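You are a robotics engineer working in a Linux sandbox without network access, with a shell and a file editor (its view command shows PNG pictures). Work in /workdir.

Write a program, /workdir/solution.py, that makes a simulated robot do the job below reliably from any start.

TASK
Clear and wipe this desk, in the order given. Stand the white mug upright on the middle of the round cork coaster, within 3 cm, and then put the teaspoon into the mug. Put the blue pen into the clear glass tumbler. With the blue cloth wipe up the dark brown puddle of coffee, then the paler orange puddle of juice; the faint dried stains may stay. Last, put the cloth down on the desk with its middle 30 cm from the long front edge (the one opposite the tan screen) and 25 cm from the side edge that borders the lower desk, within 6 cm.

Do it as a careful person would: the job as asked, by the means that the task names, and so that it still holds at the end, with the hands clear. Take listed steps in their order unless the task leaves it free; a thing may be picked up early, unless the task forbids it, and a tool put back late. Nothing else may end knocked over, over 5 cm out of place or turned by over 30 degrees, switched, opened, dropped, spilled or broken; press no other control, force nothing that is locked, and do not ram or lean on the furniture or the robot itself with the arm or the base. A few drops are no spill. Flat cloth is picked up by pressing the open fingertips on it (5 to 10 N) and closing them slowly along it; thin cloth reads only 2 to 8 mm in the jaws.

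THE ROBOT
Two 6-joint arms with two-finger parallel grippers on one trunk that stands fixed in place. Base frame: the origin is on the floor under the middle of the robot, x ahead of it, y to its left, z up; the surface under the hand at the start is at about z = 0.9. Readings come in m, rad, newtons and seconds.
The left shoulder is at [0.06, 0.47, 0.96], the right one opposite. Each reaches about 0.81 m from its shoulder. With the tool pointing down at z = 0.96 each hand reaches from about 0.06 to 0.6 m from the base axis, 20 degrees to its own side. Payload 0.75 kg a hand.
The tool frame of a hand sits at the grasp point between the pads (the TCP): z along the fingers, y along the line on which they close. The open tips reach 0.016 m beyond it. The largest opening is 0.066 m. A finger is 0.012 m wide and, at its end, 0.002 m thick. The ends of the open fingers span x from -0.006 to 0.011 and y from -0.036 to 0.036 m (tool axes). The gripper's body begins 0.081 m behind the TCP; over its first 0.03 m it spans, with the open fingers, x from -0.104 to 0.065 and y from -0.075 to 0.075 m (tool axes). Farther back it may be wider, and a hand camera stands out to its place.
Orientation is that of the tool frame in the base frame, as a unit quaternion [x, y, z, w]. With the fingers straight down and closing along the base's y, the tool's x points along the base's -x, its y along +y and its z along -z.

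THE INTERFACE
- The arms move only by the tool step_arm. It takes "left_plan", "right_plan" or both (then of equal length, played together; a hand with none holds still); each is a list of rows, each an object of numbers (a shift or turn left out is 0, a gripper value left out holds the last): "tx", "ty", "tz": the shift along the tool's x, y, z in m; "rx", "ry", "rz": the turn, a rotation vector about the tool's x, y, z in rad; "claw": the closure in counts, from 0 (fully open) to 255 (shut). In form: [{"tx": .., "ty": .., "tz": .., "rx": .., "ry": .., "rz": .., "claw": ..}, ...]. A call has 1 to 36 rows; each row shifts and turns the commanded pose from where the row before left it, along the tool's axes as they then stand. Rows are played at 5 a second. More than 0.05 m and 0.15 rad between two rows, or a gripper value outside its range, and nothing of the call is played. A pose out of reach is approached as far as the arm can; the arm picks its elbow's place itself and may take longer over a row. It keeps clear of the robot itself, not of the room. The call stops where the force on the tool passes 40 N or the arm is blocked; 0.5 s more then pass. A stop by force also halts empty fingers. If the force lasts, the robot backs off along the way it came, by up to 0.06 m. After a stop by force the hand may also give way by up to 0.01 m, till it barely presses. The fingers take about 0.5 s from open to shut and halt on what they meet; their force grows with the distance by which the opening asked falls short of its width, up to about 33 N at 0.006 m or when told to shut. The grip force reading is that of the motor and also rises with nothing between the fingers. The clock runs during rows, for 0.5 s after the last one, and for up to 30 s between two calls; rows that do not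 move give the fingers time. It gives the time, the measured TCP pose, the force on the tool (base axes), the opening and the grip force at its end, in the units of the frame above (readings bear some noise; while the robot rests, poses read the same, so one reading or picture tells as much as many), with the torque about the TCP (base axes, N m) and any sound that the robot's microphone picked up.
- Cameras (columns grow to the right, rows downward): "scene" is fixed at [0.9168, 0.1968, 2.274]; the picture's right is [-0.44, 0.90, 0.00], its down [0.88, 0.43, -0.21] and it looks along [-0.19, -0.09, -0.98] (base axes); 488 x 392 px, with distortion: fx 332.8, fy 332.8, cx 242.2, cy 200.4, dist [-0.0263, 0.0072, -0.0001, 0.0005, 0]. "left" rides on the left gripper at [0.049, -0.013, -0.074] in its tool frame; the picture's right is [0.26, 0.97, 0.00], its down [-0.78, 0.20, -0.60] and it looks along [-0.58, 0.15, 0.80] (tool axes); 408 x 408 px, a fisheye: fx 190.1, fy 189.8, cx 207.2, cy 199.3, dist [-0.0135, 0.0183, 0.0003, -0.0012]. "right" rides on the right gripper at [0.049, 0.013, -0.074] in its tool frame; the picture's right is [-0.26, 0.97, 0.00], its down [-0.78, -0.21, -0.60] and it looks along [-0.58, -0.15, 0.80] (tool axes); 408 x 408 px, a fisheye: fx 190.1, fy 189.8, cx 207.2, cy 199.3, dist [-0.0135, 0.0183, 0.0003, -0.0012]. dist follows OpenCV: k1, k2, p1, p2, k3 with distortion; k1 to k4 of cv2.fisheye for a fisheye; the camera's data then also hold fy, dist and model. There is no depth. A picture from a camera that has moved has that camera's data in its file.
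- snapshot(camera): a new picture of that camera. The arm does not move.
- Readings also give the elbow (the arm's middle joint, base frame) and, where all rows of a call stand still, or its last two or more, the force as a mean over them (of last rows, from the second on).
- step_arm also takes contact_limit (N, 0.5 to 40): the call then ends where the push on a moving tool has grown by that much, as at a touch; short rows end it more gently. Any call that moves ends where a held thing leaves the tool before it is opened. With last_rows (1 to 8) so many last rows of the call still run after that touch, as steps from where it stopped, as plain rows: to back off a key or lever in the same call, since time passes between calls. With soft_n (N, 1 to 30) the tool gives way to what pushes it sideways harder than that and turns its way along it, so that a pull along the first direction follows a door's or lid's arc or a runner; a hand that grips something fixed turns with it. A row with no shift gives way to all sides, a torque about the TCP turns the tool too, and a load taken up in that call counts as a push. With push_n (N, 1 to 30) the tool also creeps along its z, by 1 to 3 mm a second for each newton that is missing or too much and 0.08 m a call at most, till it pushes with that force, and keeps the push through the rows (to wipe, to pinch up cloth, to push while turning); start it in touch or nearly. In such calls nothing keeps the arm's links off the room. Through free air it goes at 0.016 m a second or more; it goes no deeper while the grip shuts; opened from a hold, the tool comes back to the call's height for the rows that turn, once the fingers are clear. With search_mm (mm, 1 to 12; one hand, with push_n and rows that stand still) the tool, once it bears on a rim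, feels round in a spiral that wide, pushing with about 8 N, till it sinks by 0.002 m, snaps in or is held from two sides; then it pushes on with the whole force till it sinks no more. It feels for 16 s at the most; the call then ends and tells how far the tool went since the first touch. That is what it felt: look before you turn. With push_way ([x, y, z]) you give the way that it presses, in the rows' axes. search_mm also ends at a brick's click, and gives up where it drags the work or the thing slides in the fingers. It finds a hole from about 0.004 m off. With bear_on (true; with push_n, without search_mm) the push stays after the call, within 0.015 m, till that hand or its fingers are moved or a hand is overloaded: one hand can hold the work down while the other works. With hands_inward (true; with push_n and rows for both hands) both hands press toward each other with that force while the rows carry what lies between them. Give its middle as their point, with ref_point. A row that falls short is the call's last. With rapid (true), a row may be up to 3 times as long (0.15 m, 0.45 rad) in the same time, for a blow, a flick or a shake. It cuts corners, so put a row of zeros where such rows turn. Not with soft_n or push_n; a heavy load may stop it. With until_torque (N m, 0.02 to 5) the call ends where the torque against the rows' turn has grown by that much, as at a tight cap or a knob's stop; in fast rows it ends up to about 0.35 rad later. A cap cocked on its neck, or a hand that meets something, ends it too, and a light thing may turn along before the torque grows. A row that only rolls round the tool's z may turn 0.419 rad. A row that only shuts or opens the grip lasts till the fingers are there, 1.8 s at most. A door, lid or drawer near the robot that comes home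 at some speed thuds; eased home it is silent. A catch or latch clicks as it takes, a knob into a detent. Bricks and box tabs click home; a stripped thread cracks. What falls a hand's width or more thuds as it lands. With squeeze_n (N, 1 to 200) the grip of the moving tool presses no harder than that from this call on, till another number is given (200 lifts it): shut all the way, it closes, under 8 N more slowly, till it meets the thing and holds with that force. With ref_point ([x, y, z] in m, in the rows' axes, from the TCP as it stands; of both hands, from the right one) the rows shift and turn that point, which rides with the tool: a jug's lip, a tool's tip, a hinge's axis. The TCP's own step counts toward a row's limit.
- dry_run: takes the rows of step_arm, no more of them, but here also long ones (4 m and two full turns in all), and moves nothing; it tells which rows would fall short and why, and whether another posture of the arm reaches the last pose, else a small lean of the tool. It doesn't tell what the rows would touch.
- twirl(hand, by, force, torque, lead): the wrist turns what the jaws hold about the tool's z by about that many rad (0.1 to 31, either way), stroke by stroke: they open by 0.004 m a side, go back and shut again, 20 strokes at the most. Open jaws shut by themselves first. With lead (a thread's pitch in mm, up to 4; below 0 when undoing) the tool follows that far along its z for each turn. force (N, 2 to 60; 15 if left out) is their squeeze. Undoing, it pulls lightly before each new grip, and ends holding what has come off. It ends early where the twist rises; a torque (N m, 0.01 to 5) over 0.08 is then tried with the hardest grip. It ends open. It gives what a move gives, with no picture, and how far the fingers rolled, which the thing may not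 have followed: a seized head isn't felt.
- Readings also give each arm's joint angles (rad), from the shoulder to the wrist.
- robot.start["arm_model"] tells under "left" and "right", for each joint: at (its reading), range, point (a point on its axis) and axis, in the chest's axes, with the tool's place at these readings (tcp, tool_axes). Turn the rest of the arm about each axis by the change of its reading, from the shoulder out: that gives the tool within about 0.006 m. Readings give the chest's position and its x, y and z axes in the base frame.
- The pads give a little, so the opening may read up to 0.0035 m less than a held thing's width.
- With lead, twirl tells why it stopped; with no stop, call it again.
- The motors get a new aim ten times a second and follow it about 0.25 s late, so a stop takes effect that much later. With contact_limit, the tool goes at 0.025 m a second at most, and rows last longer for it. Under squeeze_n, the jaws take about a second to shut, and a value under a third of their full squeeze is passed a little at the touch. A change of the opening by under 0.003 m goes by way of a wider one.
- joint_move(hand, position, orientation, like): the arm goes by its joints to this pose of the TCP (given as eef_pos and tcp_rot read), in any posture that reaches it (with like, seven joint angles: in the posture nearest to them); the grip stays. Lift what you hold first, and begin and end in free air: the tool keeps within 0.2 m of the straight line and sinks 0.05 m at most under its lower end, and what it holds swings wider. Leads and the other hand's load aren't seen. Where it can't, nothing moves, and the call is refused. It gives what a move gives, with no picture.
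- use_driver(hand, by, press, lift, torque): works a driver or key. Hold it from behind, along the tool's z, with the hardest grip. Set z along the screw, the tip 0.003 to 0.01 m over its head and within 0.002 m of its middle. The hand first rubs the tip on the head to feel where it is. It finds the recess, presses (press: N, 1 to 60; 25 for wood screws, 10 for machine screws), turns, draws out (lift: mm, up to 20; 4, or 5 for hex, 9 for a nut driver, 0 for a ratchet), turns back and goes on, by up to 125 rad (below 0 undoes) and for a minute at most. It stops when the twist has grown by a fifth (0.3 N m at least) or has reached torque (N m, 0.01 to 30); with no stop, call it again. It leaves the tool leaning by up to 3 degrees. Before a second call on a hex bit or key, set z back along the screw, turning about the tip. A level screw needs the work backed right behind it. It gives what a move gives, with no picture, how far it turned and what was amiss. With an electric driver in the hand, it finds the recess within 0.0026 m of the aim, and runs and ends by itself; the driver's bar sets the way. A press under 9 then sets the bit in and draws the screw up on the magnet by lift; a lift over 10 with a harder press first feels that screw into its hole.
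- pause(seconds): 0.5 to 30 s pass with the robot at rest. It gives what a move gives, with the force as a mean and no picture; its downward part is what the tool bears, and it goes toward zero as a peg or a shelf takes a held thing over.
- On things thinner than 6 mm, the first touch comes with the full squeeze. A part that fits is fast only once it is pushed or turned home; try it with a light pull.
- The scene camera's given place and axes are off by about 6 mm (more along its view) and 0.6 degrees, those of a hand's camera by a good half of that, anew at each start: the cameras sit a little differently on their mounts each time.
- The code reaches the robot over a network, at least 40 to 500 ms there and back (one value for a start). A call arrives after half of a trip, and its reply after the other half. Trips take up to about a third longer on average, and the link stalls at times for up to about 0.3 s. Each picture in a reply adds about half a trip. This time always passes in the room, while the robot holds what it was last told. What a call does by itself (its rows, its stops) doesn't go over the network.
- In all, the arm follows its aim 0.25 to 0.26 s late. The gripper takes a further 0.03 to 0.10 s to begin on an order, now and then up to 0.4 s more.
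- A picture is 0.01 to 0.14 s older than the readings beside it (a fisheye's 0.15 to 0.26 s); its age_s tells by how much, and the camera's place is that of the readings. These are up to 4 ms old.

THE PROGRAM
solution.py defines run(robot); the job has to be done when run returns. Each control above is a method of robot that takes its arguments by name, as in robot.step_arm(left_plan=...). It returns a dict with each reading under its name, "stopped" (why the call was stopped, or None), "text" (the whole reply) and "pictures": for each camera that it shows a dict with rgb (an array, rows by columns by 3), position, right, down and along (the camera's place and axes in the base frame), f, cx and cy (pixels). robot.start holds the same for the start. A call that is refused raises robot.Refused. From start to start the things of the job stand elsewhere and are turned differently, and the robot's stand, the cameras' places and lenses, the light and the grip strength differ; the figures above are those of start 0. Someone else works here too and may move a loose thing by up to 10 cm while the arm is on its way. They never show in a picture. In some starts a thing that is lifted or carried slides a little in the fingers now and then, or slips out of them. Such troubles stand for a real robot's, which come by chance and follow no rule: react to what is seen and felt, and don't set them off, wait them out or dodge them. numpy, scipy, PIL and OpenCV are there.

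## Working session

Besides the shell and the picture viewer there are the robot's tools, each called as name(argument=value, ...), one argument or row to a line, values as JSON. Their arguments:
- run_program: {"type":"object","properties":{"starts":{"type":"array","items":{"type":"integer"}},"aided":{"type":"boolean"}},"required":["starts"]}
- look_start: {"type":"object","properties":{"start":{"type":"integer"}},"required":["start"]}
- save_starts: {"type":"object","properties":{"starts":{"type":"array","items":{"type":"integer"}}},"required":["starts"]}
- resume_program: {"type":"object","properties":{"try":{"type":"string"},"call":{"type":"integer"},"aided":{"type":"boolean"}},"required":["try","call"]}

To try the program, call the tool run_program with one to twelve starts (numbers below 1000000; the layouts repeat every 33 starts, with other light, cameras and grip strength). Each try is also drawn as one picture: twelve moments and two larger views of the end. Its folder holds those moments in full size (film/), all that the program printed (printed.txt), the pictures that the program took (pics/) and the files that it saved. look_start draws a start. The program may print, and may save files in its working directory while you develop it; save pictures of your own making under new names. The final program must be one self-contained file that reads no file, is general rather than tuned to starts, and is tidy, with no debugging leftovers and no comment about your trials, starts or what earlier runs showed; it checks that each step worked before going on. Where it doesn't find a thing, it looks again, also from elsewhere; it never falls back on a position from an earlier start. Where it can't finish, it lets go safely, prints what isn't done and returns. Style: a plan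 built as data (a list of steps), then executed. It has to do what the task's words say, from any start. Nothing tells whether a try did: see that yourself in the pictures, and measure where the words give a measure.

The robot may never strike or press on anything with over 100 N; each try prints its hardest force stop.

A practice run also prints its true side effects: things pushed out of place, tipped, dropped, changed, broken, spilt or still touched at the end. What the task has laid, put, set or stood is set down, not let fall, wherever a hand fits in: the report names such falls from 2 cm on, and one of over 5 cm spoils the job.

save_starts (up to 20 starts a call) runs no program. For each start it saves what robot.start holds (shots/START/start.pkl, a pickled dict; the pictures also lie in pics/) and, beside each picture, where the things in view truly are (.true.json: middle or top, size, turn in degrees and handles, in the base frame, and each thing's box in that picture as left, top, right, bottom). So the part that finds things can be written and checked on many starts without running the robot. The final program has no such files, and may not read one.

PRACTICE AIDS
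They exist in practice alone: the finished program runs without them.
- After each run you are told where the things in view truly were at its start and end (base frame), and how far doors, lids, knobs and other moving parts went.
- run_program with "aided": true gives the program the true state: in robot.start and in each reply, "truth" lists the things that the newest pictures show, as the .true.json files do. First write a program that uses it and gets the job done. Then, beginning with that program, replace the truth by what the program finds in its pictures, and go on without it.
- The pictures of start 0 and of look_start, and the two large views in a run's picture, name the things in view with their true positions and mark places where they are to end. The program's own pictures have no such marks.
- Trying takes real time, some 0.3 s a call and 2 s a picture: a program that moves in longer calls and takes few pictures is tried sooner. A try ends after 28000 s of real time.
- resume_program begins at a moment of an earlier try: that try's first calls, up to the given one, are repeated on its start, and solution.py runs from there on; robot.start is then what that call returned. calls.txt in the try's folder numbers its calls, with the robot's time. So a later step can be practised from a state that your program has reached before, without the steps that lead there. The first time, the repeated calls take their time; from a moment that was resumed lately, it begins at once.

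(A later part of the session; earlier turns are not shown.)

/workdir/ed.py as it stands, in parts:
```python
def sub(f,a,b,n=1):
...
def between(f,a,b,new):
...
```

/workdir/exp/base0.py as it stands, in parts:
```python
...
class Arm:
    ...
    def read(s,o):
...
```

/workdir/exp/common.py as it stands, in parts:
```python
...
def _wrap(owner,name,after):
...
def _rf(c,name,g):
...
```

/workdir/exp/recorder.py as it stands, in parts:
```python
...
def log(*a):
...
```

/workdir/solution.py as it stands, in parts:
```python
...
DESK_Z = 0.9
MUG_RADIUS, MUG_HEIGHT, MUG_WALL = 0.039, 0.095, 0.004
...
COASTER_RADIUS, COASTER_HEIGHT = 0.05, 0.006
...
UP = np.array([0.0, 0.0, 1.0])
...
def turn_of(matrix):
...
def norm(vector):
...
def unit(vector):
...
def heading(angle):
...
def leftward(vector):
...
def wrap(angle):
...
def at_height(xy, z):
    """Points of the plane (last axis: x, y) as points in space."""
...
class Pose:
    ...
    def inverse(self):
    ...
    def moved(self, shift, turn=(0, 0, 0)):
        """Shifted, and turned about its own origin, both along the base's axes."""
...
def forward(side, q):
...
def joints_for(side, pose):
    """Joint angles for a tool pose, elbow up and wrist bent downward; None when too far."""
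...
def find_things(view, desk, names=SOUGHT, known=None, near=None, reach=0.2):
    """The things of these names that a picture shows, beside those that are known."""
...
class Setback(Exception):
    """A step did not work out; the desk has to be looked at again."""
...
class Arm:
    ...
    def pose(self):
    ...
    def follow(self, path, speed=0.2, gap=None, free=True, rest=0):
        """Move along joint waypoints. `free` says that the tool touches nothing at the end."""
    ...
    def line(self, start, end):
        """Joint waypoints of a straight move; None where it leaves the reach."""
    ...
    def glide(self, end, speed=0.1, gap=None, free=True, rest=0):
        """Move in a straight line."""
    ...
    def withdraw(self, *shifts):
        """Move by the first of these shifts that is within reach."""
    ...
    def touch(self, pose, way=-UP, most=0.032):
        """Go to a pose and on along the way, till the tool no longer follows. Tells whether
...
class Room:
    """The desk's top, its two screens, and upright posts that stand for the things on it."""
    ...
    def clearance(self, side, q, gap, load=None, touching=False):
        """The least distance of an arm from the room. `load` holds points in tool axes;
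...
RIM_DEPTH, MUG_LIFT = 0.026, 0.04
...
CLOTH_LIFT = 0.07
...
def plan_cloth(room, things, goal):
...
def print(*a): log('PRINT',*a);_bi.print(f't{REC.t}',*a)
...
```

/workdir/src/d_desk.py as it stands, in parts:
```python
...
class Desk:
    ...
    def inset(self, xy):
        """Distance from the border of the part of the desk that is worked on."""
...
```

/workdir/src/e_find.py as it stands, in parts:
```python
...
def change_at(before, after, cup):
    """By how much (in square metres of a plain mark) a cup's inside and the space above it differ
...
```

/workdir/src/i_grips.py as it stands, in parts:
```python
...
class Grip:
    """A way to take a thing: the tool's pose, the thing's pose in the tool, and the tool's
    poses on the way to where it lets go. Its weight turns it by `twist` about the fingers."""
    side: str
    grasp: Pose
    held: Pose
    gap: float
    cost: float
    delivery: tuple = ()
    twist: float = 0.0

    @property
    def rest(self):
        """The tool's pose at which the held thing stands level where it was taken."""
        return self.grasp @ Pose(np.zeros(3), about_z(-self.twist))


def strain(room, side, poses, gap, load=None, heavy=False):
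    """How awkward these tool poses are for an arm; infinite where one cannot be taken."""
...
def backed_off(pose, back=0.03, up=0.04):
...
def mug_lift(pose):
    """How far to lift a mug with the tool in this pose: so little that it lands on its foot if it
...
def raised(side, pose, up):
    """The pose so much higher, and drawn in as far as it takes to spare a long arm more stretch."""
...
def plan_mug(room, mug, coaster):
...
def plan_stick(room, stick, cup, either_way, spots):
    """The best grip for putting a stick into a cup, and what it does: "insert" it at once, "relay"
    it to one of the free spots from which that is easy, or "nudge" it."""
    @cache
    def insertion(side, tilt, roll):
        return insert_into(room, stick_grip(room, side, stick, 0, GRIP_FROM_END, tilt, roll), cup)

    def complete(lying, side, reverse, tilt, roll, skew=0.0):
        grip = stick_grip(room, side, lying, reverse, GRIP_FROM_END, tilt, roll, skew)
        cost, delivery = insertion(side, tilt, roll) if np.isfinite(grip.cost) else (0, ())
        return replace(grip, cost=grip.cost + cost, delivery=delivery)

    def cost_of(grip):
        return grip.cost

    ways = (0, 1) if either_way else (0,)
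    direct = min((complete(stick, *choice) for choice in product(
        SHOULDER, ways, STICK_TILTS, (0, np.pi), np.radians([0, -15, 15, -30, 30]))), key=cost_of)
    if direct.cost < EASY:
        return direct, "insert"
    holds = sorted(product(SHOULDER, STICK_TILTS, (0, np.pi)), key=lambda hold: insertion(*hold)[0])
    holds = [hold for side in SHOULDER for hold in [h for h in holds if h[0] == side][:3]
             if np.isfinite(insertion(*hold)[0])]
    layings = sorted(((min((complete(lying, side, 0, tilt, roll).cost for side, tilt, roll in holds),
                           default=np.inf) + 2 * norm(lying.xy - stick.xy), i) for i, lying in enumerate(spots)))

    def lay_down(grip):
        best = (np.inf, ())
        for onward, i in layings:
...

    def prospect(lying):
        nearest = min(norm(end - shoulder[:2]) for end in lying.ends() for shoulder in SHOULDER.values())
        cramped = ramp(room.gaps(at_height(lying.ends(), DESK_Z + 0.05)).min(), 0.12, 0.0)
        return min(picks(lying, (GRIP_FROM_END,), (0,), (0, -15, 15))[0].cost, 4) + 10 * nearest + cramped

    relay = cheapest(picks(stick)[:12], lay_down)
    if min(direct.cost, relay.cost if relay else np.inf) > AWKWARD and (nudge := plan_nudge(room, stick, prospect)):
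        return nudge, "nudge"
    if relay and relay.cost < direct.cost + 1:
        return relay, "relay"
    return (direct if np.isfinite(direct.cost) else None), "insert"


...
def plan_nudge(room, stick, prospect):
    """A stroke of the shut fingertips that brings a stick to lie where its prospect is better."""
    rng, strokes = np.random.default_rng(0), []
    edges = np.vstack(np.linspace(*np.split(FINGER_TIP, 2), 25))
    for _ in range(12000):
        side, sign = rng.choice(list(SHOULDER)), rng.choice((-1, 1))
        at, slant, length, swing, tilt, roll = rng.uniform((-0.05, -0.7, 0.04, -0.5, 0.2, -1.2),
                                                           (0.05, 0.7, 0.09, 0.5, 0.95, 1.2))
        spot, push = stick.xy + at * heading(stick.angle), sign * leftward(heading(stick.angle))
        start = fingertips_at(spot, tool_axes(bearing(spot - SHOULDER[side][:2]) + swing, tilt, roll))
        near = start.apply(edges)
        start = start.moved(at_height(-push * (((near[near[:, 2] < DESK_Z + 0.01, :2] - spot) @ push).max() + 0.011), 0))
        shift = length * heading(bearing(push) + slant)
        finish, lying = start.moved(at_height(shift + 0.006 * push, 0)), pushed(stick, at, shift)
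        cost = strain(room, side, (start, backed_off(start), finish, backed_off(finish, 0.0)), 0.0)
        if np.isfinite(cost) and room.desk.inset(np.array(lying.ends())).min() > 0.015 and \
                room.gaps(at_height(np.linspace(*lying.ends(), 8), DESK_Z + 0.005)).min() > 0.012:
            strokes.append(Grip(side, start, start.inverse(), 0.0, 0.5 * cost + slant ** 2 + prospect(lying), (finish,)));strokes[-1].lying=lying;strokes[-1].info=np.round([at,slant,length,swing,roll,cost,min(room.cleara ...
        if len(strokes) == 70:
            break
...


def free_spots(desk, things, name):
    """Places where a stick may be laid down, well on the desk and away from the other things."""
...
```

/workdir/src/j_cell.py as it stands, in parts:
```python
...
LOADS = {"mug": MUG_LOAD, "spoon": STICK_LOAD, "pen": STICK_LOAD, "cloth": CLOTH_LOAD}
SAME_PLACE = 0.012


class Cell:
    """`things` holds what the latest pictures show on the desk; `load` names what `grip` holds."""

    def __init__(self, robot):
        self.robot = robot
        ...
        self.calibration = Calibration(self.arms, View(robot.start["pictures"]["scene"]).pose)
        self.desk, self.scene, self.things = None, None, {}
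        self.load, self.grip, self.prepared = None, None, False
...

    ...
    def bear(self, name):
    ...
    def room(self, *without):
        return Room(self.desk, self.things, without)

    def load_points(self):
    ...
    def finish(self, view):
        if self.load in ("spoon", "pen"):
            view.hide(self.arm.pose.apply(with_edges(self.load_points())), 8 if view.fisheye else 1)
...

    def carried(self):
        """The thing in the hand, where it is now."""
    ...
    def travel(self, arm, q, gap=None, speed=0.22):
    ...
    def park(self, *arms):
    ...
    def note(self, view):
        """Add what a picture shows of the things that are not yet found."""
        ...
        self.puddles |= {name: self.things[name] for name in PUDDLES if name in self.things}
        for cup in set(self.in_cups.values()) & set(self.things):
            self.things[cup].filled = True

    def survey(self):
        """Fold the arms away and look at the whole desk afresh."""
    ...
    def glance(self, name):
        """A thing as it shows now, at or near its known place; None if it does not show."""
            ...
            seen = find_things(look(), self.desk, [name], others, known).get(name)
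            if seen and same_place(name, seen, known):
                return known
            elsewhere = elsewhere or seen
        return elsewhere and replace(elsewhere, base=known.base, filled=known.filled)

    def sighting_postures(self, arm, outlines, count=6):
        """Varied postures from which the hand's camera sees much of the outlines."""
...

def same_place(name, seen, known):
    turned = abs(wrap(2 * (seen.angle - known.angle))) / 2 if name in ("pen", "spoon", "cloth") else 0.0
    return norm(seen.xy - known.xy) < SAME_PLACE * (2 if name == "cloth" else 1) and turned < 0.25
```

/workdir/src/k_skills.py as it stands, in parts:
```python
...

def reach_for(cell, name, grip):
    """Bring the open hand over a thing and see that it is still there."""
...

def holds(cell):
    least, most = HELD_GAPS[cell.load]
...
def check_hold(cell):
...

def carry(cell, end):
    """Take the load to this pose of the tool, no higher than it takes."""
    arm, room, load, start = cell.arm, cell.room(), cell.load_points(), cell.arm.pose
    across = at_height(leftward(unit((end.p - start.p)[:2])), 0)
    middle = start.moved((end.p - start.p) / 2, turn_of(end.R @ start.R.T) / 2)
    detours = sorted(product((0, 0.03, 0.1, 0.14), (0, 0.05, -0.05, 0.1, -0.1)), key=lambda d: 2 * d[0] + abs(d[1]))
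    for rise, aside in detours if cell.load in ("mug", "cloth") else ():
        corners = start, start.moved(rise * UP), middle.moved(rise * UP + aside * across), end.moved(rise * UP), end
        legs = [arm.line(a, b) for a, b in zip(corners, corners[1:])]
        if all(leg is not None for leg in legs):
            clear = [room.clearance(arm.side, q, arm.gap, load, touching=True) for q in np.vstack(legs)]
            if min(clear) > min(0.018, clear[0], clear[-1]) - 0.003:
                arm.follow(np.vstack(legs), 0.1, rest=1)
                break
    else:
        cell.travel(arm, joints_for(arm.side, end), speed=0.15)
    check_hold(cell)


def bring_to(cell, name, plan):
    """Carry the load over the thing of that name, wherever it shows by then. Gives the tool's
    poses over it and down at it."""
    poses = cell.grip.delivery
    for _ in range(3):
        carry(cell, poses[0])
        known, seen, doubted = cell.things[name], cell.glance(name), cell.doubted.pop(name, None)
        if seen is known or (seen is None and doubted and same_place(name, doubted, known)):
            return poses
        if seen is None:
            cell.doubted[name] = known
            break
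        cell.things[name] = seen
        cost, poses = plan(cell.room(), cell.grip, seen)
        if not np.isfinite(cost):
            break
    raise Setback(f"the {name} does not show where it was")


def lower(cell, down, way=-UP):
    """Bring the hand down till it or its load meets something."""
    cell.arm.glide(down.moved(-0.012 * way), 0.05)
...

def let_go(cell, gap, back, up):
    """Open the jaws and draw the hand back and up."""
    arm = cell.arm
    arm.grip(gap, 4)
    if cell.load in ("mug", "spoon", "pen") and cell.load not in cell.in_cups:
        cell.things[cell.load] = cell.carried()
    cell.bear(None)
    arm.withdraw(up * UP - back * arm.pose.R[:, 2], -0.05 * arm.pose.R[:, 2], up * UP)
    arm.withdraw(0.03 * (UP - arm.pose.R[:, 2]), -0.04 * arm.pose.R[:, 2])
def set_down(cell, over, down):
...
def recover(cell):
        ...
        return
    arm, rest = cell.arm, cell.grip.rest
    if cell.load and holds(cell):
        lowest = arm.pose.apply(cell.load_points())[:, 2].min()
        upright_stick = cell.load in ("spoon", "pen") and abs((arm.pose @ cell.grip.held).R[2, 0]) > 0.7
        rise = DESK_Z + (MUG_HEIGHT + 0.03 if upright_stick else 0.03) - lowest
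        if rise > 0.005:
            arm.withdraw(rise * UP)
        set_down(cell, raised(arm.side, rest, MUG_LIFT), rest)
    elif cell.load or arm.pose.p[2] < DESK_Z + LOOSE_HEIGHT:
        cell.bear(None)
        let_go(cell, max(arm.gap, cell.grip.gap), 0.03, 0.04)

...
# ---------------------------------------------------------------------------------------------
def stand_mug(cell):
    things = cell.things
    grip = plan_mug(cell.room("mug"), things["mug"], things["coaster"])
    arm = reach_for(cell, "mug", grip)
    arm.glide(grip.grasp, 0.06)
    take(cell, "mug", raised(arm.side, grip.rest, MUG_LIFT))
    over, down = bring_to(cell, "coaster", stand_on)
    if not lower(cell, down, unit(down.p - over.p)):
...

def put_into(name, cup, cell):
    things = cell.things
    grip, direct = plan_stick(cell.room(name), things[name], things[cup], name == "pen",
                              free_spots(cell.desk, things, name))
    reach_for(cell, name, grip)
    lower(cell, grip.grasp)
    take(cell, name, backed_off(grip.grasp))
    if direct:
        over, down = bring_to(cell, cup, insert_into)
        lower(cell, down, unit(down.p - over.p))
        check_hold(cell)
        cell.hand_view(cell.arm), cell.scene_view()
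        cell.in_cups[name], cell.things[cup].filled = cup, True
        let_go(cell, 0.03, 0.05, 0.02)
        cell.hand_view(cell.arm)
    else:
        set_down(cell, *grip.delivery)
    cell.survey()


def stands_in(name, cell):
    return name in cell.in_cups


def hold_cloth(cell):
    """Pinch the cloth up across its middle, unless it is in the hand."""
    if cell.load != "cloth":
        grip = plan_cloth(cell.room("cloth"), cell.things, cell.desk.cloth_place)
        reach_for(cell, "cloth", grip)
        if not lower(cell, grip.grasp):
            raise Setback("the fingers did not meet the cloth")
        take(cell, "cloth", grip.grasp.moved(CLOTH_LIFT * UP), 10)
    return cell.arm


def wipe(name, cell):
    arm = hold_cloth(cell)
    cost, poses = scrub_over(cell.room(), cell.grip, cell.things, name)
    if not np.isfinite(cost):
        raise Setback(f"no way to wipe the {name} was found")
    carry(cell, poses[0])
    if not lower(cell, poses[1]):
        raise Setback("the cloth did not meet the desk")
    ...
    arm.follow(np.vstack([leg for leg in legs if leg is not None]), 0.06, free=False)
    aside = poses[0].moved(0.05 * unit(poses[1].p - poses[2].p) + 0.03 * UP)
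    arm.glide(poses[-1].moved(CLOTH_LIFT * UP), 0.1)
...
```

```bash
cd /workdir && cat src/c_cam.py src/b_kin.py exp/common.py exp/e6.py mk.py lg.py
```

```text
# ---------------------------------------------------------------------------------------------
# Pictures
# ---------------------------------------------------------------------------------------------
def blur(image, sigma):
    return cv2.GaussianBlur(image.astype(np.float32), (0, 0), sigma)


def blur_within(image, weight, sigma, floor=1e-3):
    """Blur that takes in only the weighted pixels."""
    weight = weight.astype(np.float32)
    if image.ndim == 3:
        return blur(image * weight[..., None], sigma) / (blur(weight, sigma)[..., None] + floor)
    return blur(image * weight, sigma) / (blur(weight, sigma) + floor)


def disc(radius):
    size = 2 * max(int(round(radius)), 1) + 1
    return cv2.getStructuringElement(cv2.MORPH_ELLIPSE, (size, size))


def morph(mask, operation, radius):
    return cv2.morphologyEx(mask.astype(np.uint8), operation, disc(radius)) > 0


def sample(image, uv):
    """Bilinear samples of an image at pixels (last axis: column, row); 0 outside."""
    flat = np.asarray(uv, np.float32).reshape(-1, 2)
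    padded = np.resize(flat, (-(-len(flat) // 512), 512, 2))
    values = cv2.remap(image.astype(np.float32, copy=False), padded, None, cv2.INTER_LINEAR)
    return values.reshape((-1,) + image.shape[2:])[:len(flat)].reshape(
        np.shape(uv)[:-1] + image.shape[2:])


class Grid:
    """A square-celled map of a level plane: columns run along x, rows along y."""

    def __init__(self, low, high, cell):
        self.low, self.cell = np.asarray(low, float), cell
        xs, ys = (np.arange(a, b, cell) for a, b in zip(low, high))
        self.xy = np.stack(np.meshgrid(xs, ys), -1)

    @classmethod
    def around(cls, centre, reach, cell):
        return cls(np.asarray(centre)[:2] - reach, np.asarray(centre)[:2] + reach, cell)

    def index(self, xy):
        return (np.asarray(xy) - self.low) / self.cell

    def distance(self, xy):
        return np.linalg.norm(self.xy - xy, axis=-1)

    def fill(self, outline):
        hull = cv2.convexHull(self.index(outline).round().astype(np.int32))
        return cv2.fillConvexPoly(np.zeros(self.xy.shape[:2], np.uint8), hull, 1) > 0

    def peak(self, score):
        at = np.unravel_index(np.argmax(score), score.shape)
        return self.xy[at].copy(), float(score[at])


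class View:
    """One picture with its lens and pose. `tone` holds lightness, warmth and greenness as
    logarithms relative to the bare desk; `seen` is false where the robot hides the room."""

    def __init__(self, picture):
        self.rgb = np.asarray(picture["rgb"])
        u, _, vt = np.linalg.svd(np.array([picture[k] for k in ("right", "down", "along")]).T)
        self.pose = Pose(np.array(picture["position"], float), u @ vt)
        self.focal = np.array([picture["f"], picture.get("fy", picture["f"])])
        self.centre = np.array([picture["cx"], picture["cy"]])
        self.dist = np.array(list(picture.get("dist", [])) + [0.0] * 5)
        self.fisheye = picture.get("model") == "fisheye"
        rows, columns = self.rgb.shape[:2]
        self.pixels = np.stack(np.meshgrid(np.arange(columns), np.arange(rows)), -1).astype(float)
        self.seen = np.ones((rows, columns), bool)
        if self.fisheye:
            lit = morph(self.rgb.max(-1) > 12, cv2.MORPH_OPEN, 2)
            radius = np.linalg.norm(self.pixels - self.centre, axis=-1)
            self.seen = radius < radius[lit].max() - 6
        r, g, b = np.moveaxis(np.log(self.rgb.astype(np.float32) + 10), -1, 0)
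        self.colour = np.dstack([0.3 * r + 0.55 * g + 0.15 * b, r - b, g - (r + b) / 2])
        self.tone = self.rays = None

    def lens(self, points):
        x, y, z = np.moveaxis(points, -1, 0)
        k = self.dist
        if self.fisheye:
            r = np.hypot(x, y) + 1e-12
            angle = np.arctan2(r, z)
            a2 = np.minimum(angle ** 2, 2.0)
            gain = angle * (1 + a2 * (k[0] + a2 * (k[1] + a2 * (k[2] + a2 * k[3])))) / r
            return np.stack([x * gain, y * gain], -1) * self.focal + self.centre
        z = np.maximum(z, 1e-3)
        x, y = x / z, y / z
        r2 = np.minimum(x * x + y * y, 2.0)
        gain = 1 + r2 * (k[0] + r2 * (k[1] + r2 * k[4]))
        return np.stack([x * gain + 2 * k[2] * x * y + k[3] * (r2 + 2 * x * x),
                         y * gain + 2 * k[3] * x * y + k[2] * (r2 + 2 * y * y)],
                        -1) * self.focal + self.centre

    def project(self, points):
        return self.lens((np.asarray(points, float) - self.pose.p) @ self.pose.R)

    def own_rays(self, uv):
        """Unit rays through pixels, in the camera's own axes."""
        wanted = (np.asarray(uv, float) - self.centre) / self.focal
        flat = wanted.copy()
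        for _ in range(5):
            r = np.linalg.norm(flat, axis=-1, keepdims=True) + 1e-12
            angle = r if self.fisheye else np.arctan(r)
            rays = np.concatenate([flat / r * np.sin(angle), np.cos(angle)], -1)
            flat = flat + wanted - (self.lens(rays) - self.centre) / self.focal
        return rays

    def on_plane(self, uv=None, z=DESK_Z):
        """Where pixels (all of them, if none are given) look at a level plane."""
        if uv is None and self.rays is None:
            self.rays = self.own_rays(self.pixels)
        rays = (self.rays if uv is None else self.own_rays(uv)) @ self.pose.R.T
        reach = (z - self.pose.p[2]) / np.minimum(rays[..., 2:], -1e-3)
        return self.pose.p[:2] + rays[..., :2] * reach

    def at(self, points, image=None):
        """An image's values (the tone, if none is given) at points, and which of them show."""
        uv = self.project(points)
        return sample(self.tone if image is None else image, uv), sample(self.seen, uv) > 0.99

    def top(self, grid, z=DESK_Z, image=None):
        return self.at(at_height(grid.xy, z), image)

    def grain(self, point):
        """About how many metres a pixel spans there."""
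        return norm(point - self.pose.p) / self.focal[0]

    def outline_of(self, points):
        """The pixels within the convex outline of these points."""
        hull = cv2.convexHull(self.project(points).round().astype(np.int32))
        return cv2.fillConvexPoly(np.zeros(self.seen.shape, np.uint8), hull, 1) > 0

    def hide(self, points, margin):
        self.seen &= ~morph(self.outline_of(points), cv2.MORPH_DILATE, margin)

    def balance(self, desk=None):
        """Work out the tone, taking the bare desk's smoothly varying colour as zero."""
        small = cv2.blur(self.colour, (3, 3))[::4, ::4]
        xy = self.on_plane(self.pixels[::4, ::4])
        usable = self.seen[::4, ::4] & (np.linalg.norm(xy - (0.45, 0), axis=-1) < 1.1)
        if desk is not None and (usable & (desk.inset(xy) > 0.02)).sum() > 100:
            usable &= desk.inset(xy) > 0.02
        light = usable & (small[..., 0] > np.percentile(small[usable, 0], 85) - 0.3)
        bare = np.zeros_like(small) + np.median(small[light], axis=0)
        for sigma, slack in ((30, 0.3), (12, 0.2), (6, 0.12), (4, 0.09)):
            off = small - bare
            plain = usable & (np.abs(off[..., 0]) < slack) & \
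                (np.hypot(off[..., 1], off[..., 2]) < 0.03 + 0.15 * slack)
            bare += blur_within(off, plain, sigma, 0.03)
        self.tone = self.colour - sample(np.pad(bare, ((0, 1), (0, 1), (0, 0)), "edge"),
                                         self.pixels / 4)
        return self


# The hand's shape in tool axes. A finger's y counts outward from its inner face.
FINGER_TIP = np.array([[x, y, z] for xs, depth, z in (((-0.0015, 0.009), 0.002, TIP),
                                                      ((-0.01, 0.0225), 0.023, -0.045))
                       for x in xs for y in (0, depth)])
FINGER_ROOT = np.array([[x, y, z] for x in (-0.012, 0.025) for y in (0, 0.03)
                        for z in (-0.041, -0.075)])
HAND_BODY = [np.array(list(product(*sides))) for sides in (
    ((-0.03, 0.03), (-0.075, 0.075), (-0.075, -0.115)), ((-0.104, 0.065), (-0.028, 0.028), (-0.075, -0.13)))]
BALL = np.array([unit((x, y, z)) for x in (-1, 0, 1) for y in (-1, 0, 1) for z in (-1, 0, 1)
                 if (x, y, z) != (0, 0, 0)])


def finger_parts(gap):
    return [(part + (0, gap / 2, 0)) * (1, sign, 1)
            for part in (FINGER_TIP, FINGER_ROOT) for sign in (1, -1)]


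def with_edges(corners):
    """Corners with points along the lines between them, for lenses that bend lines."""
    shares = np.linspace(0, 1, 5)[:, None, None, None]
    return (corners[:, None] + shares * (corners - corners[:, None])).reshape(-1, 3)


def hide_arm(view, side, q, gap):
    """Mask an arm that the picture shows from outside."""
    elbow, wrist, tool = chain(side, q)
    shoulder = SHOULDER[side]
    links = ((shoulder - 0.06 * UP, shoulder, 0.075), (shoulder, elbow, 0.065),
             (elbow, wrist, 0.055), (wrist, tool.apply((0, 0, -0.11)), 0.05))
    for a, b, radius in links:
        view.hide(np.vstack([a + radius * BALL, b + radius * BALL]), 3)
    for part in HAND_BODY:
        view.hide(tool.apply(part), 2)
    for part in finger_parts(gap):
        view.hide(tool.apply(part), 2)


def hide_own_hand(view, tool, gap, margin):
    """Mask the fingers and the rail in the picture of that hand's camera."""
    for part in finger_parts(gap):
        view.hide(tool.apply(with_edges(part)), margin)
    rays = view.own_rays(view.pixels[::4, ::4]) @ view.pose.R.T @ tool.R
    ahead = (rays[..., 2] > -0.2 * rays[..., 0]).astype(np.float32)
    view.seen &= sample(ahead, np.minimum(view.pixels / 4, np.array(ahead.shape[::-1]) - 1)) > 0.5


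# ---------------------------------------------------------------------------------------------
# The arms' kinematics (six joints, spherical wrist)
# ---------------------------------------------------------------------------------------------
UPPER_ARM, UPPER_ARM_KINK, FOREARM, HAND = 0.30585, 0.19595, 0.3, 0.2
SHOULDER = {"left": np.array([0.06, 0.47, 0.96]), "right": np.array([0.06, -0.47, 0.96])}
MIRROR = {"left": -1, "right": 1}
JOINT_MIN = np.array([-3.0, -1.75, 0.31, -3.0, 0.08, -3.0])
JOINT_MAX = np.array([3.0, 1.2, 2.9, 3.0, 2.17, 3.0])


def chain(side, q):
    """Elbow, wrist and tool pose at these joint angles."""
    base = about_z(MIRROR[side] * q[0])
    elbow = SHOULDER[side] + (base @ about_y(q[1] + UPPER_ARM_KINK))[:, 2] * UPPER_ARM
    fore = base @ about_y(q[1] + q[2])
    wrist = elbow + fore[:, 2] * FOREARM
    R = fore @ about_z(MIRROR[side] * q[3]) @ about_y(q[4]) @ about_z(MIRROR[side] * q[5])
    return elbow, wrist, Pose(wrist + R[:, 2] * HAND, R)


def forward(side, q):
    return chain(side, q)[2]


def joints_for(side, pose):
    """Joint angles for a tool pose, elbow up and wrist bent downward; None when too far."""
    wrist = pose.p - pose.R[:, 2] * HAND - SHOULDER[side]
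    cosine = (wrist @ wrist - UPPER_ARM ** 2 - FOREARM ** 2) / (2 * UPPER_ARM * FOREARM)
    if abs(cosine) >= 1:
        return None
    bend, swing = np.arccos(cosine), bearing(wrist)
    lean = np.arctan2(np.hypot(wrist[0], wrist[1]), wrist[2])
    lean -= np.arctan2(FOREARM * np.sin(bend), UPPER_ARM + FOREARM * cosine)
    M = (about_z(swing) @ about_y(lean + bend)).T @ pose.R
    sign = MIRROR[side]
    return np.array([sign * swing, lean - UPPER_ARM_KINK, bend + UPPER_ARM_KINK,
                     sign * np.arctan2(M[1, 2], M[0, 2]), np.arccos(np.clip(M[2, 2], -1, 1)),
                     sign * np.arctan2(M[2, 1], -M[2, 0])])


def tool_axes(azimuth, tilt=0.0, roll=0.0):
    """Fingers down, then leant toward the azimuth; without roll the camera is underneath."""
    return about_z(azimuth) @ about_y(np.pi - tilt) @ about_z(roll)


import time as _time, sys as _sys, copy as _copy
_w0=_time.time()
NAMES={'mug':'mug','coaster':'coaster','spoon':'teaspoon','pen':'pen','tumbler':'tumbler','cloth':'blue microfibre cloth'}
VIEWS=[];CELL=[None]
def _true(k):
    t=REC.truth.get(NAMES.get(k))
    return None if not t else np.array(t['centre'][:2])-(0.019*heading(np.radians(t.get('yaw',0))) if k=='mug' else 0)
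def cmp(cell):
    o=''
    for k in (*NAMES,'coffee','juice'):
        if k not in cell.things: o+=f' {k} --'
        elif _true(k) is None: o+=f' {k} @{np.round(cell.desk.measure(cell.things[k].xy),3)}'
        else: o+=f' {k} {np.round((cell.things[k].xy-_true(k))*1e3).astype(int)}({cell.things[k].score:.2f})'
    log('MAP',o)
def tr(*names):
    for k in names:
        t=REC.truth.get(NAMES.get(k))
        if t: log('     TRUE',k,{a:b for a,b in t.items() if a not in('name','box','handles','size','corners','own_corners')})
def _head(): return f'  #{len(REC.calls)-1} t{REC.t} w{int(_time.time()-_w0)}'
def _stack():
    f=_sys._getframe(2);o=[]
    while f and f.f_code.co_name not in('execute','run'):
        if not f.f_code.co_name.startswith(('_','<')): o.append(f.f_code.co_name)
        f=f.f_back
    return '/'.join(o[::-1])
def _wrap(owner,name,after):
    f0=getattr(owner,name) if not isinstance(owner,dict) else owner[name]
    def _w(*a,**k):
        r=f0(*a,**k);after(r,*a,**k);return r
    if isinstance(owner,dict): owner[name]=_w
    else: setattr(owner,name,_w)
def _fol(r,s,*a,**k):
    log(_head(),_stack(),s.side,'p',s.pose.p.round(3),'err',np.round((s.pose.p-forward(s.side,s.aim).p)*1e3).astype(int),'F',s.force,'gap',s.gap)
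    c=CELL[0]
    if c and c.load and NAMES[c.load] in REC.fresh:
        t=REC.truth[NAMES[c.load]];e=s.pose@c.grip.held
        log('       held',c.load,'off',np.round((np.array(t['centre'])-e.apply((0.019,0,0.047) if c.load=='mug' else (0,0,0)))*1e3).astype(int),{a:b for a,b in t.items() if a not in('name','box','handles','size','corners','own_corners')})
_wrap(Arm,'follow',_fol)
_wrap(Arm,'grip',lambda r,s,*a,**k:log(_head(),_stack(),s.side,'grip',a,'p',s.pose.p.round(3),'gap',s.gap))
_wrap(Cell,'__init__',lambda r,s,*a:CELL.__setitem__(0,s))
_wrap(Cell,'note',lambda r,s,*a:cmp(s))
_wrap(Cell,'calibrate',lambda r,s,a:log('X',s.calibration.x.round(6).tolist(),s.desk))
_wrap(Calibration,'solve',lambda r,s:log('miss',r,len(s.sightings)))
def _ft(r,view,desk,names=(),known=None,near=None,*a):
    near=near and near.xy
    if near is not None: log('   GLANCE','hand' if view.fisheye else 'scene',names,{k:(np.round((t.xy-near)*1e3).astype(int),round(t.score,2),round(t.angle,2)) for k,t in r.items()},'true',None if _true(names[0]) is None else np.round((_true(names[0])-near)*1e3).astype(int))
_wrap(globals(),'find_things',_ft)
_v0=View.__init__
def _vi(s,p): _v0(s,p);s.picture=p
View.__init__=_vi
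def _fin(r,c,view):
    p={k:v for k,v in view.picture.items() if k!='rgb'};p['png']=cv2.imencode('.png',view.rgb[...,::-1])[1]
    VIEWS.append(dict(tag=_stack(),call=len(REC.calls)-1,t=REC.t,picture=p,pose=(view.pose.p,view.pose.R),seen=np.packbits(view.seen),desk=c.desk and dict(vars(c.desk)),
        things={k:dict(vars(t)) for k,t in c.things.items()},puddles={k:dict(vars(t)) for k,t in c.puddles.items()},name=_glanced[0],load=c.load,in_cups=dict(c.in_cups),truth=_copy.deepcopy(REC.truth),
        arms={k:(a.q,a.gap) for k,a in c.arms.items()},grip=c.grip and (c.grip.side,c.grip.held.p,c.grip.held.R,c.grip.grasp.p,c.grip.grasp.R)))
_wrap(Cell,'finish',_fin)
_glanced=[None];_g0=Cell.glance
def _gl(s,name):
    _glanced[0]=name;return _g0(s,name)
Cell.glance=_gl
def _rf(c,name,g):
    if g: log('PLAN',name,g.side,f'cost {g.cost:.2f} tilt {np.degrees(np.arccos(-g.grasp.R[2,2])):.0f}',joints_for(g.side,g.grasp).round(2),'->',g.delivery and joints_for(g.side,g.delivery[-1]).round(2))
    return _rf0(c,name,g)
_rf0=reach_for;reach_for=_rf
import builtins as _bi
def print(*a): log('PRINT',*a);_bi.print(f't{REC.t}',*a)
PLAN=PLAN[:4];ATTEMPTS=5
"""python mk.py [exp/file.py] : concatenates src (+ dev recorder + experiment) into solution.py"""
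import sys,glob
src=''.join(open(f).read() for f in sorted(glob.glob('/workdir/src/*.py')))
if len(sys.argv)>1:
    src+=''.join('\n'+open(f).read() for f in sys.argv[1:])+'\n'+open('/workdir/exp/recorder.py').read()
open('/workdir/solution.py','w').write(src.rstrip()+'\n')
compile(src,'s','exec')
import sys,re
run=sys.argv[1];a=int(sys.argv[2]) if len(sys.argv)>2 else 0;b=int(sys.argv[3]) if len(sys.argv)>3 else 10**9
n=0
for l in open(f'/workdir/runs/{run}/log.txt'):
    m=re.match(r'\s*#(\d+)',l)
    if m: n=int(m.group(1))
    if not a<=n<=b or 'prepare' in l or '/park' in l or l.startswith('X '): continue
    l=re.sub(r' w\d+','',l);l=re.sub(r'\s+',' ',l).replace('[ ','[').replace('array','').replace('/glide','').replace('stand_mug/','').replace('put_into/','').replace("'centre': ",'').replace('np.float64','').replace('np.float32','')
    print(l[:200])
```

```bash
cd /workdir && cat > /tmp/edit1.py <<'EOF'
exec(open('/workdir/ed.py').read())
G='src/i_grips.py';J='src/j_cell.py';K='src/k_skills.py'
sub(G,'''    poses on the way to where it lets go. Its weight turns it by `twist` about the fingers."""''','''    poses on the way to where it lets go. Its weight turns it by `twist` about the fingers.
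    A stick's grip serves to "insert" it into its cup, to "relay" it to a spot from which that is
    easy, or only to "nudge" it."""''')
sub(G,'''    twist: float = 0.0

''','''    twist: float = 0.0
    purpose: str = "insert"

''')
sub(G,'''    """The best grip for putting a stick into a cup, and what it does: "insert" it at once, "relay"
    it to one of the free spots from which that is easy, or "nudge" it."""''','''    """The best grip for getting a stick into a cup, at once or by way of one of the free spots."""''')
sub(G,'''        return direct, "insert"
''','''        return direct
''')
sub(G,'''        return nudge, "nudge"
''','''        return nudge
''')
sub(G,'''        return relay, "relay"
    return (direct if np.isfinite(direct.cost) else None), "insert"''','''        return replace(relay, purpose="relay")
    return direct if np.isfinite(direct.cost) else None''')
between(G,'''            strokes.append(Grip(side, start''','''        if len(strokes) == 70''','''            cost = 0.5 * cost + slant ** 2 + prospect(lying)
            strokes.append(Grip(side, start, start.inverse(), 0.0, cost, (finish,), purpose="nudge"))
''')

sub(J,'''SAME_PLACE = 0.012
''','''CUPS, STICKS = ("mug", "tumbler"), ("spoon", "pen")
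SAME_PLACE = 0.012
''')
sub(J,'''    """`things` holds what the latest pictures show on the desk; `load` names what `grip` holds."""''','''    """`things` holds what the latest pictures show on the desk, `cups` where the cups showed last;
    `load` names what `grip` holds."""''')
sub(J,'''self.desk, self.scene, self.things = None, None, {}''','''self.desk, self.scene, self.things, self.cups = None, None, {}, {}''')
sub(J,'''return Room(self.desk, self.things, without)''','''return Room(self.desk, self.cups | self.things, (*without, self.load))''')
sub(J,'''if self.load in ("spoon", "pen"):''','''if self.load in STICKS:''')
sub(J,'''        for cup in set(self.in_cups.values()) & set(self.things):
            self.things[cup].filled = True
''','''        self.cups |= {name: self.things[name] for name in CUPS if name in self.things}
        for name, cup in self.cups.items():
            cup.filled = name in self.in_cups.values()
''')
sub(J,'''            if seen and same_place(name, seen, known):
                return known
            elsewhere = elsewhere or seen
''','''            if seen and same_place(name, seen, known):
                return known
            elsewhere = elsewhere or seen
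            if seen and in_line(name, seen, known):
                break
''')
sub(J,'''def same_place(name, seen, known):
    turned = abs(wrap(2 * (seen.angle - known.angle))) / 2 if name in ("pen", "spoon", "cloth") else 0.0
    return norm(seen.xy - known.xy) < SAME_PLACE * (2 if name == "cloth" else 1) and turned < 0.25
''','''def same_place(name, seen, known):
    turned = abs(wrap(2 * (seen.angle - known.angle))) / 2 if name in (*STICKS, "cloth") else 0.0
    return norm(seen.xy - known.xy) < SAME_PLACE * (2 if name == "cloth" else 1) and turned < 0.25


def in_line(name, seen, known):
    """Whether a stick shows where it was taken to be, but for a small shift along its length."""
    along = np.clip((seen.xy - known.xy) @ heading(known.angle), -0.03, 0.03)
    return name in STICKS and same_place(name, replace(seen, xy=seen.xy - along * heading(known.angle)), known)
''')

between(K,'def reach_for(','def holds(','''def hover(name, grip):
    """The tool's pose from which it comes down on a thing."""
    return grip.grasp.moved(CLOTH_LIFT * UP) if name == "cloth" else backed_off(grip.grasp)


def lifted(name, grip):
    return raised(grip.side, grip.rest, mug_lift(grip.rest)) if name == "mug" else hover(name, grip)


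def doubt(cell, name):
    """A thing does not show from close by: have the desk looked at afresh, unless that has just
    been done for this reason and has shown it at the same place again."""
    known, doubted = cell.things[name], cell.doubted.pop(name, None)
    if not (doubted and same_place(name, doubted, known)):
        cell.doubted[name] = known
        raise Setback(f"the {name} does not show where it was")


def reach_for(cell, name, plan):
    """Plan a grip, bring the hand over the thing and see that it is still there."""
    for _ in range(3):
        grip = plan()
        if grip is None:
            raise Setback(f"no way to take the {name} was found")
        cell.grip = grip
        cell.park(*(arm for arm in cell.arms.values() if arm is not cell.arm))
        cell.travel(cell.arm, joints_for(grip.side, hover(name, grip)), grip.gap)
        known, seen = cell.things[name], cell.glance(name)
        if seen is known:
            return grip
        if not (seen and in_line(name, seen, known)):
            break
        cell.things[name] = seen
    doubt(cell, name)
    return grip


def take(cell, name, steps=4):
    """Shut the jaws on a thing and lift it."""
    cell.arm.grip(0.0, steps)
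    cell.bear(name)
    check_hold(cell)
    del cell.things[name]
    cell.arm.glide(lifted(name, cell.grip), 0.05)
    check_hold(cell)


''')
between(K,'def carry(','def let_go(','''def carry(cell, end):
    """Take the load to this pose of the tool: a mug or a cloth over the desk, no higher than it takes."""
    arm, room, load, start = cell.arm, cell.room(), cell.load_points(), cell.arm.pose
    across = at_height(leftward(unit((end.p - start.p)[:2])), 0)
    middle = start.moved((end.p - start.p) / 2, turn_of(end.R @ start.R.T) / 2)
    detours = sorted(product((0, 0.012, 0.03, 0.1, 0.14), (0, 0.03, -0.03, 0.06, -0.06, 0.1, -0.1)),
                     key=lambda detour: 6 * detour[0] + abs(detour[1]))
    for rise, aside in detours if cell.load not in STICKS else ():
        corners = start, start.moved(rise * UP), middle.moved(rise * UP + aside * across), end.moved(rise * UP), end
        legs = [arm.line(a, b) for a, b in zip(corners, corners[1:])]
        if all(leg is not None for leg in legs) and (not aside or cell.desk.inset(corners[2].p[:2]) > 0.07):
            clear = [room.clearance(arm.side, q, arm.gap, load, touching=True) for q in np.vstack(legs)]
            if min(clear) > min(0.018, clear[0], clear[-1]) - 0.003:
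                arm.follow(np.vstack(legs), 0.1, rest=1)
                break
    else:
        cell.travel(arm, joints_for(arm.side, end), speed=0.15)
    check_hold(cell)


def approach(cell, name, over):
    """Carry the load to this pose, with a look at the thing of that name a little short of it and
    another there. Gives the thing as it showed, and stops where it shows elsewhere."""
    way = at_height(cell.arm.pose.p - over.p, 0)
    short = over.moved(min(0.06, norm(way)) * unit(way)) if cell.load == "mug" else backed_off(over, 0.06, 0.0)
    free = np.isfinite(strain(cell.room(), cell.grip.side, [short], cell.arm.gap, cell.load_points()))
    seen = None
    for stop in (short, over) if free else (over,):
        carry(cell, stop)
        seen = cell.glance(name) or seen
        if seen and seen is not cell.things[name]:
            break
    return seen


def bring_to(cell, name, plan):
    """Carry the load over the thing of that name, wherever it shows by then. Gives the tool's
    poses over it and down at it."""
    (over, down), rise = cell.grip.delivery, 0.0
    for _ in range(4):
        seen = approach(cell, name, over)
        if seen is None:
            doubt(cell, name)
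        if seen is None or seen is cell.things[name]:
            return over, down
        if cell.load == "mug" and abs(norm(seen.xy - cell.carried().xy) - MUG_RADIUS - COASTER_RADIUS) < 0.015:
            rise = 0.012
            cell.arm.withdraw(rise * UP)
        cell.things[name] = seen
        cost, (over, down) = plan(cell.room(), cell.grip, seen)
        if not np.isfinite(cost):
            break
        over = raised(cell.grip.side, over, rise)
    raise Setback(f"the {name} is not where it was")


def lower(cell, down, way=-UP, ease=True):
    """Bring the hand down till it or its load meets something."""
    cell.arm.glide(down.moved(-0.012 * way), 0.05)
    return cell.arm.touch(down, way, ease)


def slide(cell, poses, speed):
    """Go through these poses, pressing on the desk as the hand does at the first."""
    arm = cell.arm
    pressed = (forward(arm.side, arm.aim).p[2] - poses[0].p[2]) * UP
    legs = [arm.line(a.moved(pressed), b.moved(pressed)) for a, b in zip(poses, poses[1:])]
    if any(leg is None for leg in legs):
        raise Setback(f"the {arm.side} arm cannot reach that far")
    arm.follow(np.vstack(legs), speed, free=False)


''')
sub(K,'''    if cell.load in ("mug", "spoon", "pen") and cell.load not in cell.in_cups:''','''    if cell.load in ("mug", *STICKS) and cell.load not in cell.in_cups:''')
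sub(K,'''upright_stick = cell.load in ("spoon", "pen") and''','''upright_stick = cell.load in STICKS and''')
sub(K,'''    arm, rest = cell.arm, cell.grip.rest
''','''    arm = cell.arm
''')
sub(K,'''        rise = DESK_Z + (MUG_HEIGHT + 0.03 if upright_stick else 0.03) - lowest''','''        rise = DESK_Z + (MUG_HEIGHT + 0.03 if upright_stick else 0.018) - lowest''')
sub(K,'''set_down(cell, raised(arm.side, rest, MUG_LIFT), rest)''','''set_down(cell, lifted(cell.load, cell.grip), cell.grip.rest)''')
sub(K,'''        cell.bear(None)
        let_go(cell, max(''','''        let_go(cell, max(''')
between(K,'def stand_mug(','    over, down = bring_to(cell, "coaster"','''def stand_mug(cell):
    grip = reach_for(cell, "mug", lambda: plan_mug(cell.room("mug"), cell.things["mug"], cell.things["coaster"]))
    cell.arm.glide(grip.grasp, 0.06)
    if norm(cell.arm.pose.p - grip.grasp.p) > 0.014:
        raise Setback("the fingers did not get over the mug's rim")
    take(cell, "mug")
''')
between(K,'def put_into(','def stands_in(','''def put_into(name, cup, cell):
    """Put a stick into its cup, or else bring it to lie where that can be done."""
    grip = reach_for(cell, name, lambda: plan_stick(cell.room(name), cell.things[name], cell.things[cup], name == "pen",
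                                                    free_spots(cell.desk, cell.things, name)))
    lower(cell, grip.grasp, ease=grip.purpose != "nudge")
    if grip.purpose == "nudge":
        slide(cell, (grip.grasp, *grip.delivery), 0.04)
        let_go(cell, 0.0, 0.0, 0.04)
    elif grip.purpose == "relay":
        take(cell, name)
        set_down(cell, *grip.delivery)
    else:
        take(cell, name)
        return insert(cell, name, cup)
    cell.survey()


def insert(cell, name, cup):
    """Stand the held stick in the cup. Whether it was let go or has slipped, see where it is then."""
    before = cell.scene
    try:
        over, down = bring_to(cell, cup, insert_into)
        lower(cell, down, unit(down.p - over.p))
    except Setback as trouble:
        if holds(cell):
            raise
        print(f"On the way to the {cup}: {trouble}")
    delivered = holds(cell)
    cell.in_cups[name], cell.things[cup].filled = cup, True
    let_go(cell, 0.03, 0.05, 0.02)
    cell.survey()
    astray = find_things(cell.scene, cell.desk, [name], cell.cups | cell.things).get(name)
    shows_inside = change_at(before, cell.scene, cell.cups[cup]) > 6e-5
    if not (shows_inside and not (astray and astray.score > 0.55) or delivered and not astray):
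        del cell.in_cups[name]
        cell.cups[cup].filled = False
        cell.note(cell.scene)


''')
between(K,'def hold_cloth(','def wipe(','''def hold_cloth(cell):
    """Pinch the cloth up across its middle, unless it is in the hand."""
    if cell.load != "cloth":
        grip = reach_for(cell, "cloth", lambda: plan_cloth(cell.room("cloth"), cell.things, cell.desk.cloth_place))
        if not lower(cell, grip.grasp, ease=False):
            raise Setback("the fingers did not meet the cloth")
        take(cell, "cloth", 10)
    return cell.arm


''')
between(K,'''    if not lower(cell, poses[1]):''','''    aside = poses[0]''','''    if not lower(cell, poses[1], ease=False):
        raise Setback("the cloth did not meet the desk")
    slide(cell, poses[1:], 0.06)
''')
EOF
cat ed.py; python /tmp/edit1.py && python mk.py && python -m pyflakes solution.py 2>&1 | head; grep -n "def inset" -A8 src/d_desk.py
```

```text
def sub(f,a,b,n=1):
    s=open(f).read();assert s.count(a)>=1,(f,a);open(f,'w').write(s.replace(a,b) if n==0 else s.replace(a,b,n))
def between(f,a,b,new):
    s=open(f).read();i=s.index(a);j=s.index(b,i+1) if b else len(s);open(f,'w').write(s[:i]+new+s[j:])
python3.13: No module named pyflakes
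26:    def inset(self, xy):
27-        """Distance from the border of the part of the desk that is worked on."""
28-        side, front = self.measure(xy)
29-        return np.minimum(np.minimum(side, 1.02 - side), np.minimum(front, 0.58 - front))
30-
31-
32-def is_bare(tone):
33-    return (tone[..., 0] > -0.3) & (np.hypot(tone[..., 1], tone[..., 2]) < 0.07)
34-
```

```bash
cd /workdir && python - <<'EOF'
exec(open('ed.py').read())
between('exp/common.py','def _rf(','import builtins','''def _rf(c,name,plan):
    def _p():
        t0=_time.process_time();g=plan()
        if g: log('PLAN',name,g.purpose,g.side,f'cost {g.cost:.2f} tilt {np.degrees(np.arccos(-g.grasp.R[2,2])):.0f}',joints_for(g.side,g.grasp).round(2),'->',g.delivery and joints_for(g.side,g.delivery[-1]).round(2),f'cpu {_time.process_time()-t0:.1f}')
        return g
    return _rf0(c,name,_p)
_rf0=reach_for;reach_for=_rf
_wrap(globals(),'change_at',lambda r,*a:log('   CHANGE',round(r*1e6)))
_wrap(globals(),'is_dry',lambda r,*a:log('   DRY',r))
''')
open('exp/e7.py','w').write('ATTEMPTS=5\n')
EOF
python mk.py exp/common.py exp/e7.py && cat exp/recorder.py && python - <<'EOF'
import ast,builtins
src=open('/workdir/solution.py').read()
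t=ast.parse(src)
defined=set(dir(builtins))
for n in ast.walk(t):
    if isinstance(n,(ast.FunctionDef,ast.ClassDef)): defined.add(n.name)
    elif isinstance(n,ast.Name) and isinstance(n.ctx,ast.Store): defined.add(n.id)
    elif isinstance(n,ast.arg): defined.add(n.arg)
    elif isinstance(n,ast.alias): defined.add(n.asname or n.name)
    elif isinstance(n,ast.ExceptHandler) and n.name: defined.add(n.name)
print({n.id for n in ast.walk(t) if isinstance(n,ast.Name) and n.id not in defined})
EOF
```

```text
import pickle as _pk, traceback as _tb, builtins as _bi
np.set_printoptions(precision=4,suppress=True,linewidth=220)
_f=[None]
def log(*a):
    if _f[0] is None: _f[0]=open('log.txt','w')
    _bi.print(*a,file=_f[0],flush=True)
class _Rec:
    def __init__(s,r): s.r=r;s.start=r.start;s.Refused=r.Refused;s.calls=[('start',{},{a:b for a,b in r.start.items() if a!='pictures'})];s.truth={t['name']:t for t in r.start.get('truth',[])};s.t=0;s.fresh=set()
    def __getattr__(s,n):
        def f(**k):
            o=getattr(s.r,n)(**k);s.calls.append((n,k,{a:b for a,b in o.items() if a!='pictures'}));s.t=o.get('t',s.t)
            s.fresh={t['name'] for t in o.get('truth') or []}
            for t in o.get('truth') or []: s.truth[t['name']]=t
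            if o.get('stopped'): log('  !! call',len(s.calls)-1,n,o['stopped'])
            snd=[l for l in o.get('text','').splitlines() if 'sound' in l.lower() or 'heard' in l.lower()]
            if snd: log('  ** call',len(s.calls)-1,snd)
            return o
        return f
_run=run
def run(robot):
    global REC
    REC=r=_Rec(robot)
    try: _run(r)
    except Exception: log(_tb.format_exc());_bi.print(_tb.format_exc()[-800:])
    finally: _pk.dump(r.calls,open('calls.pkl','wb'));_pk.dump(VIEWS,open('views.pkl','wb'));log('END',_head());_bi.print('end',_head())
set()
```

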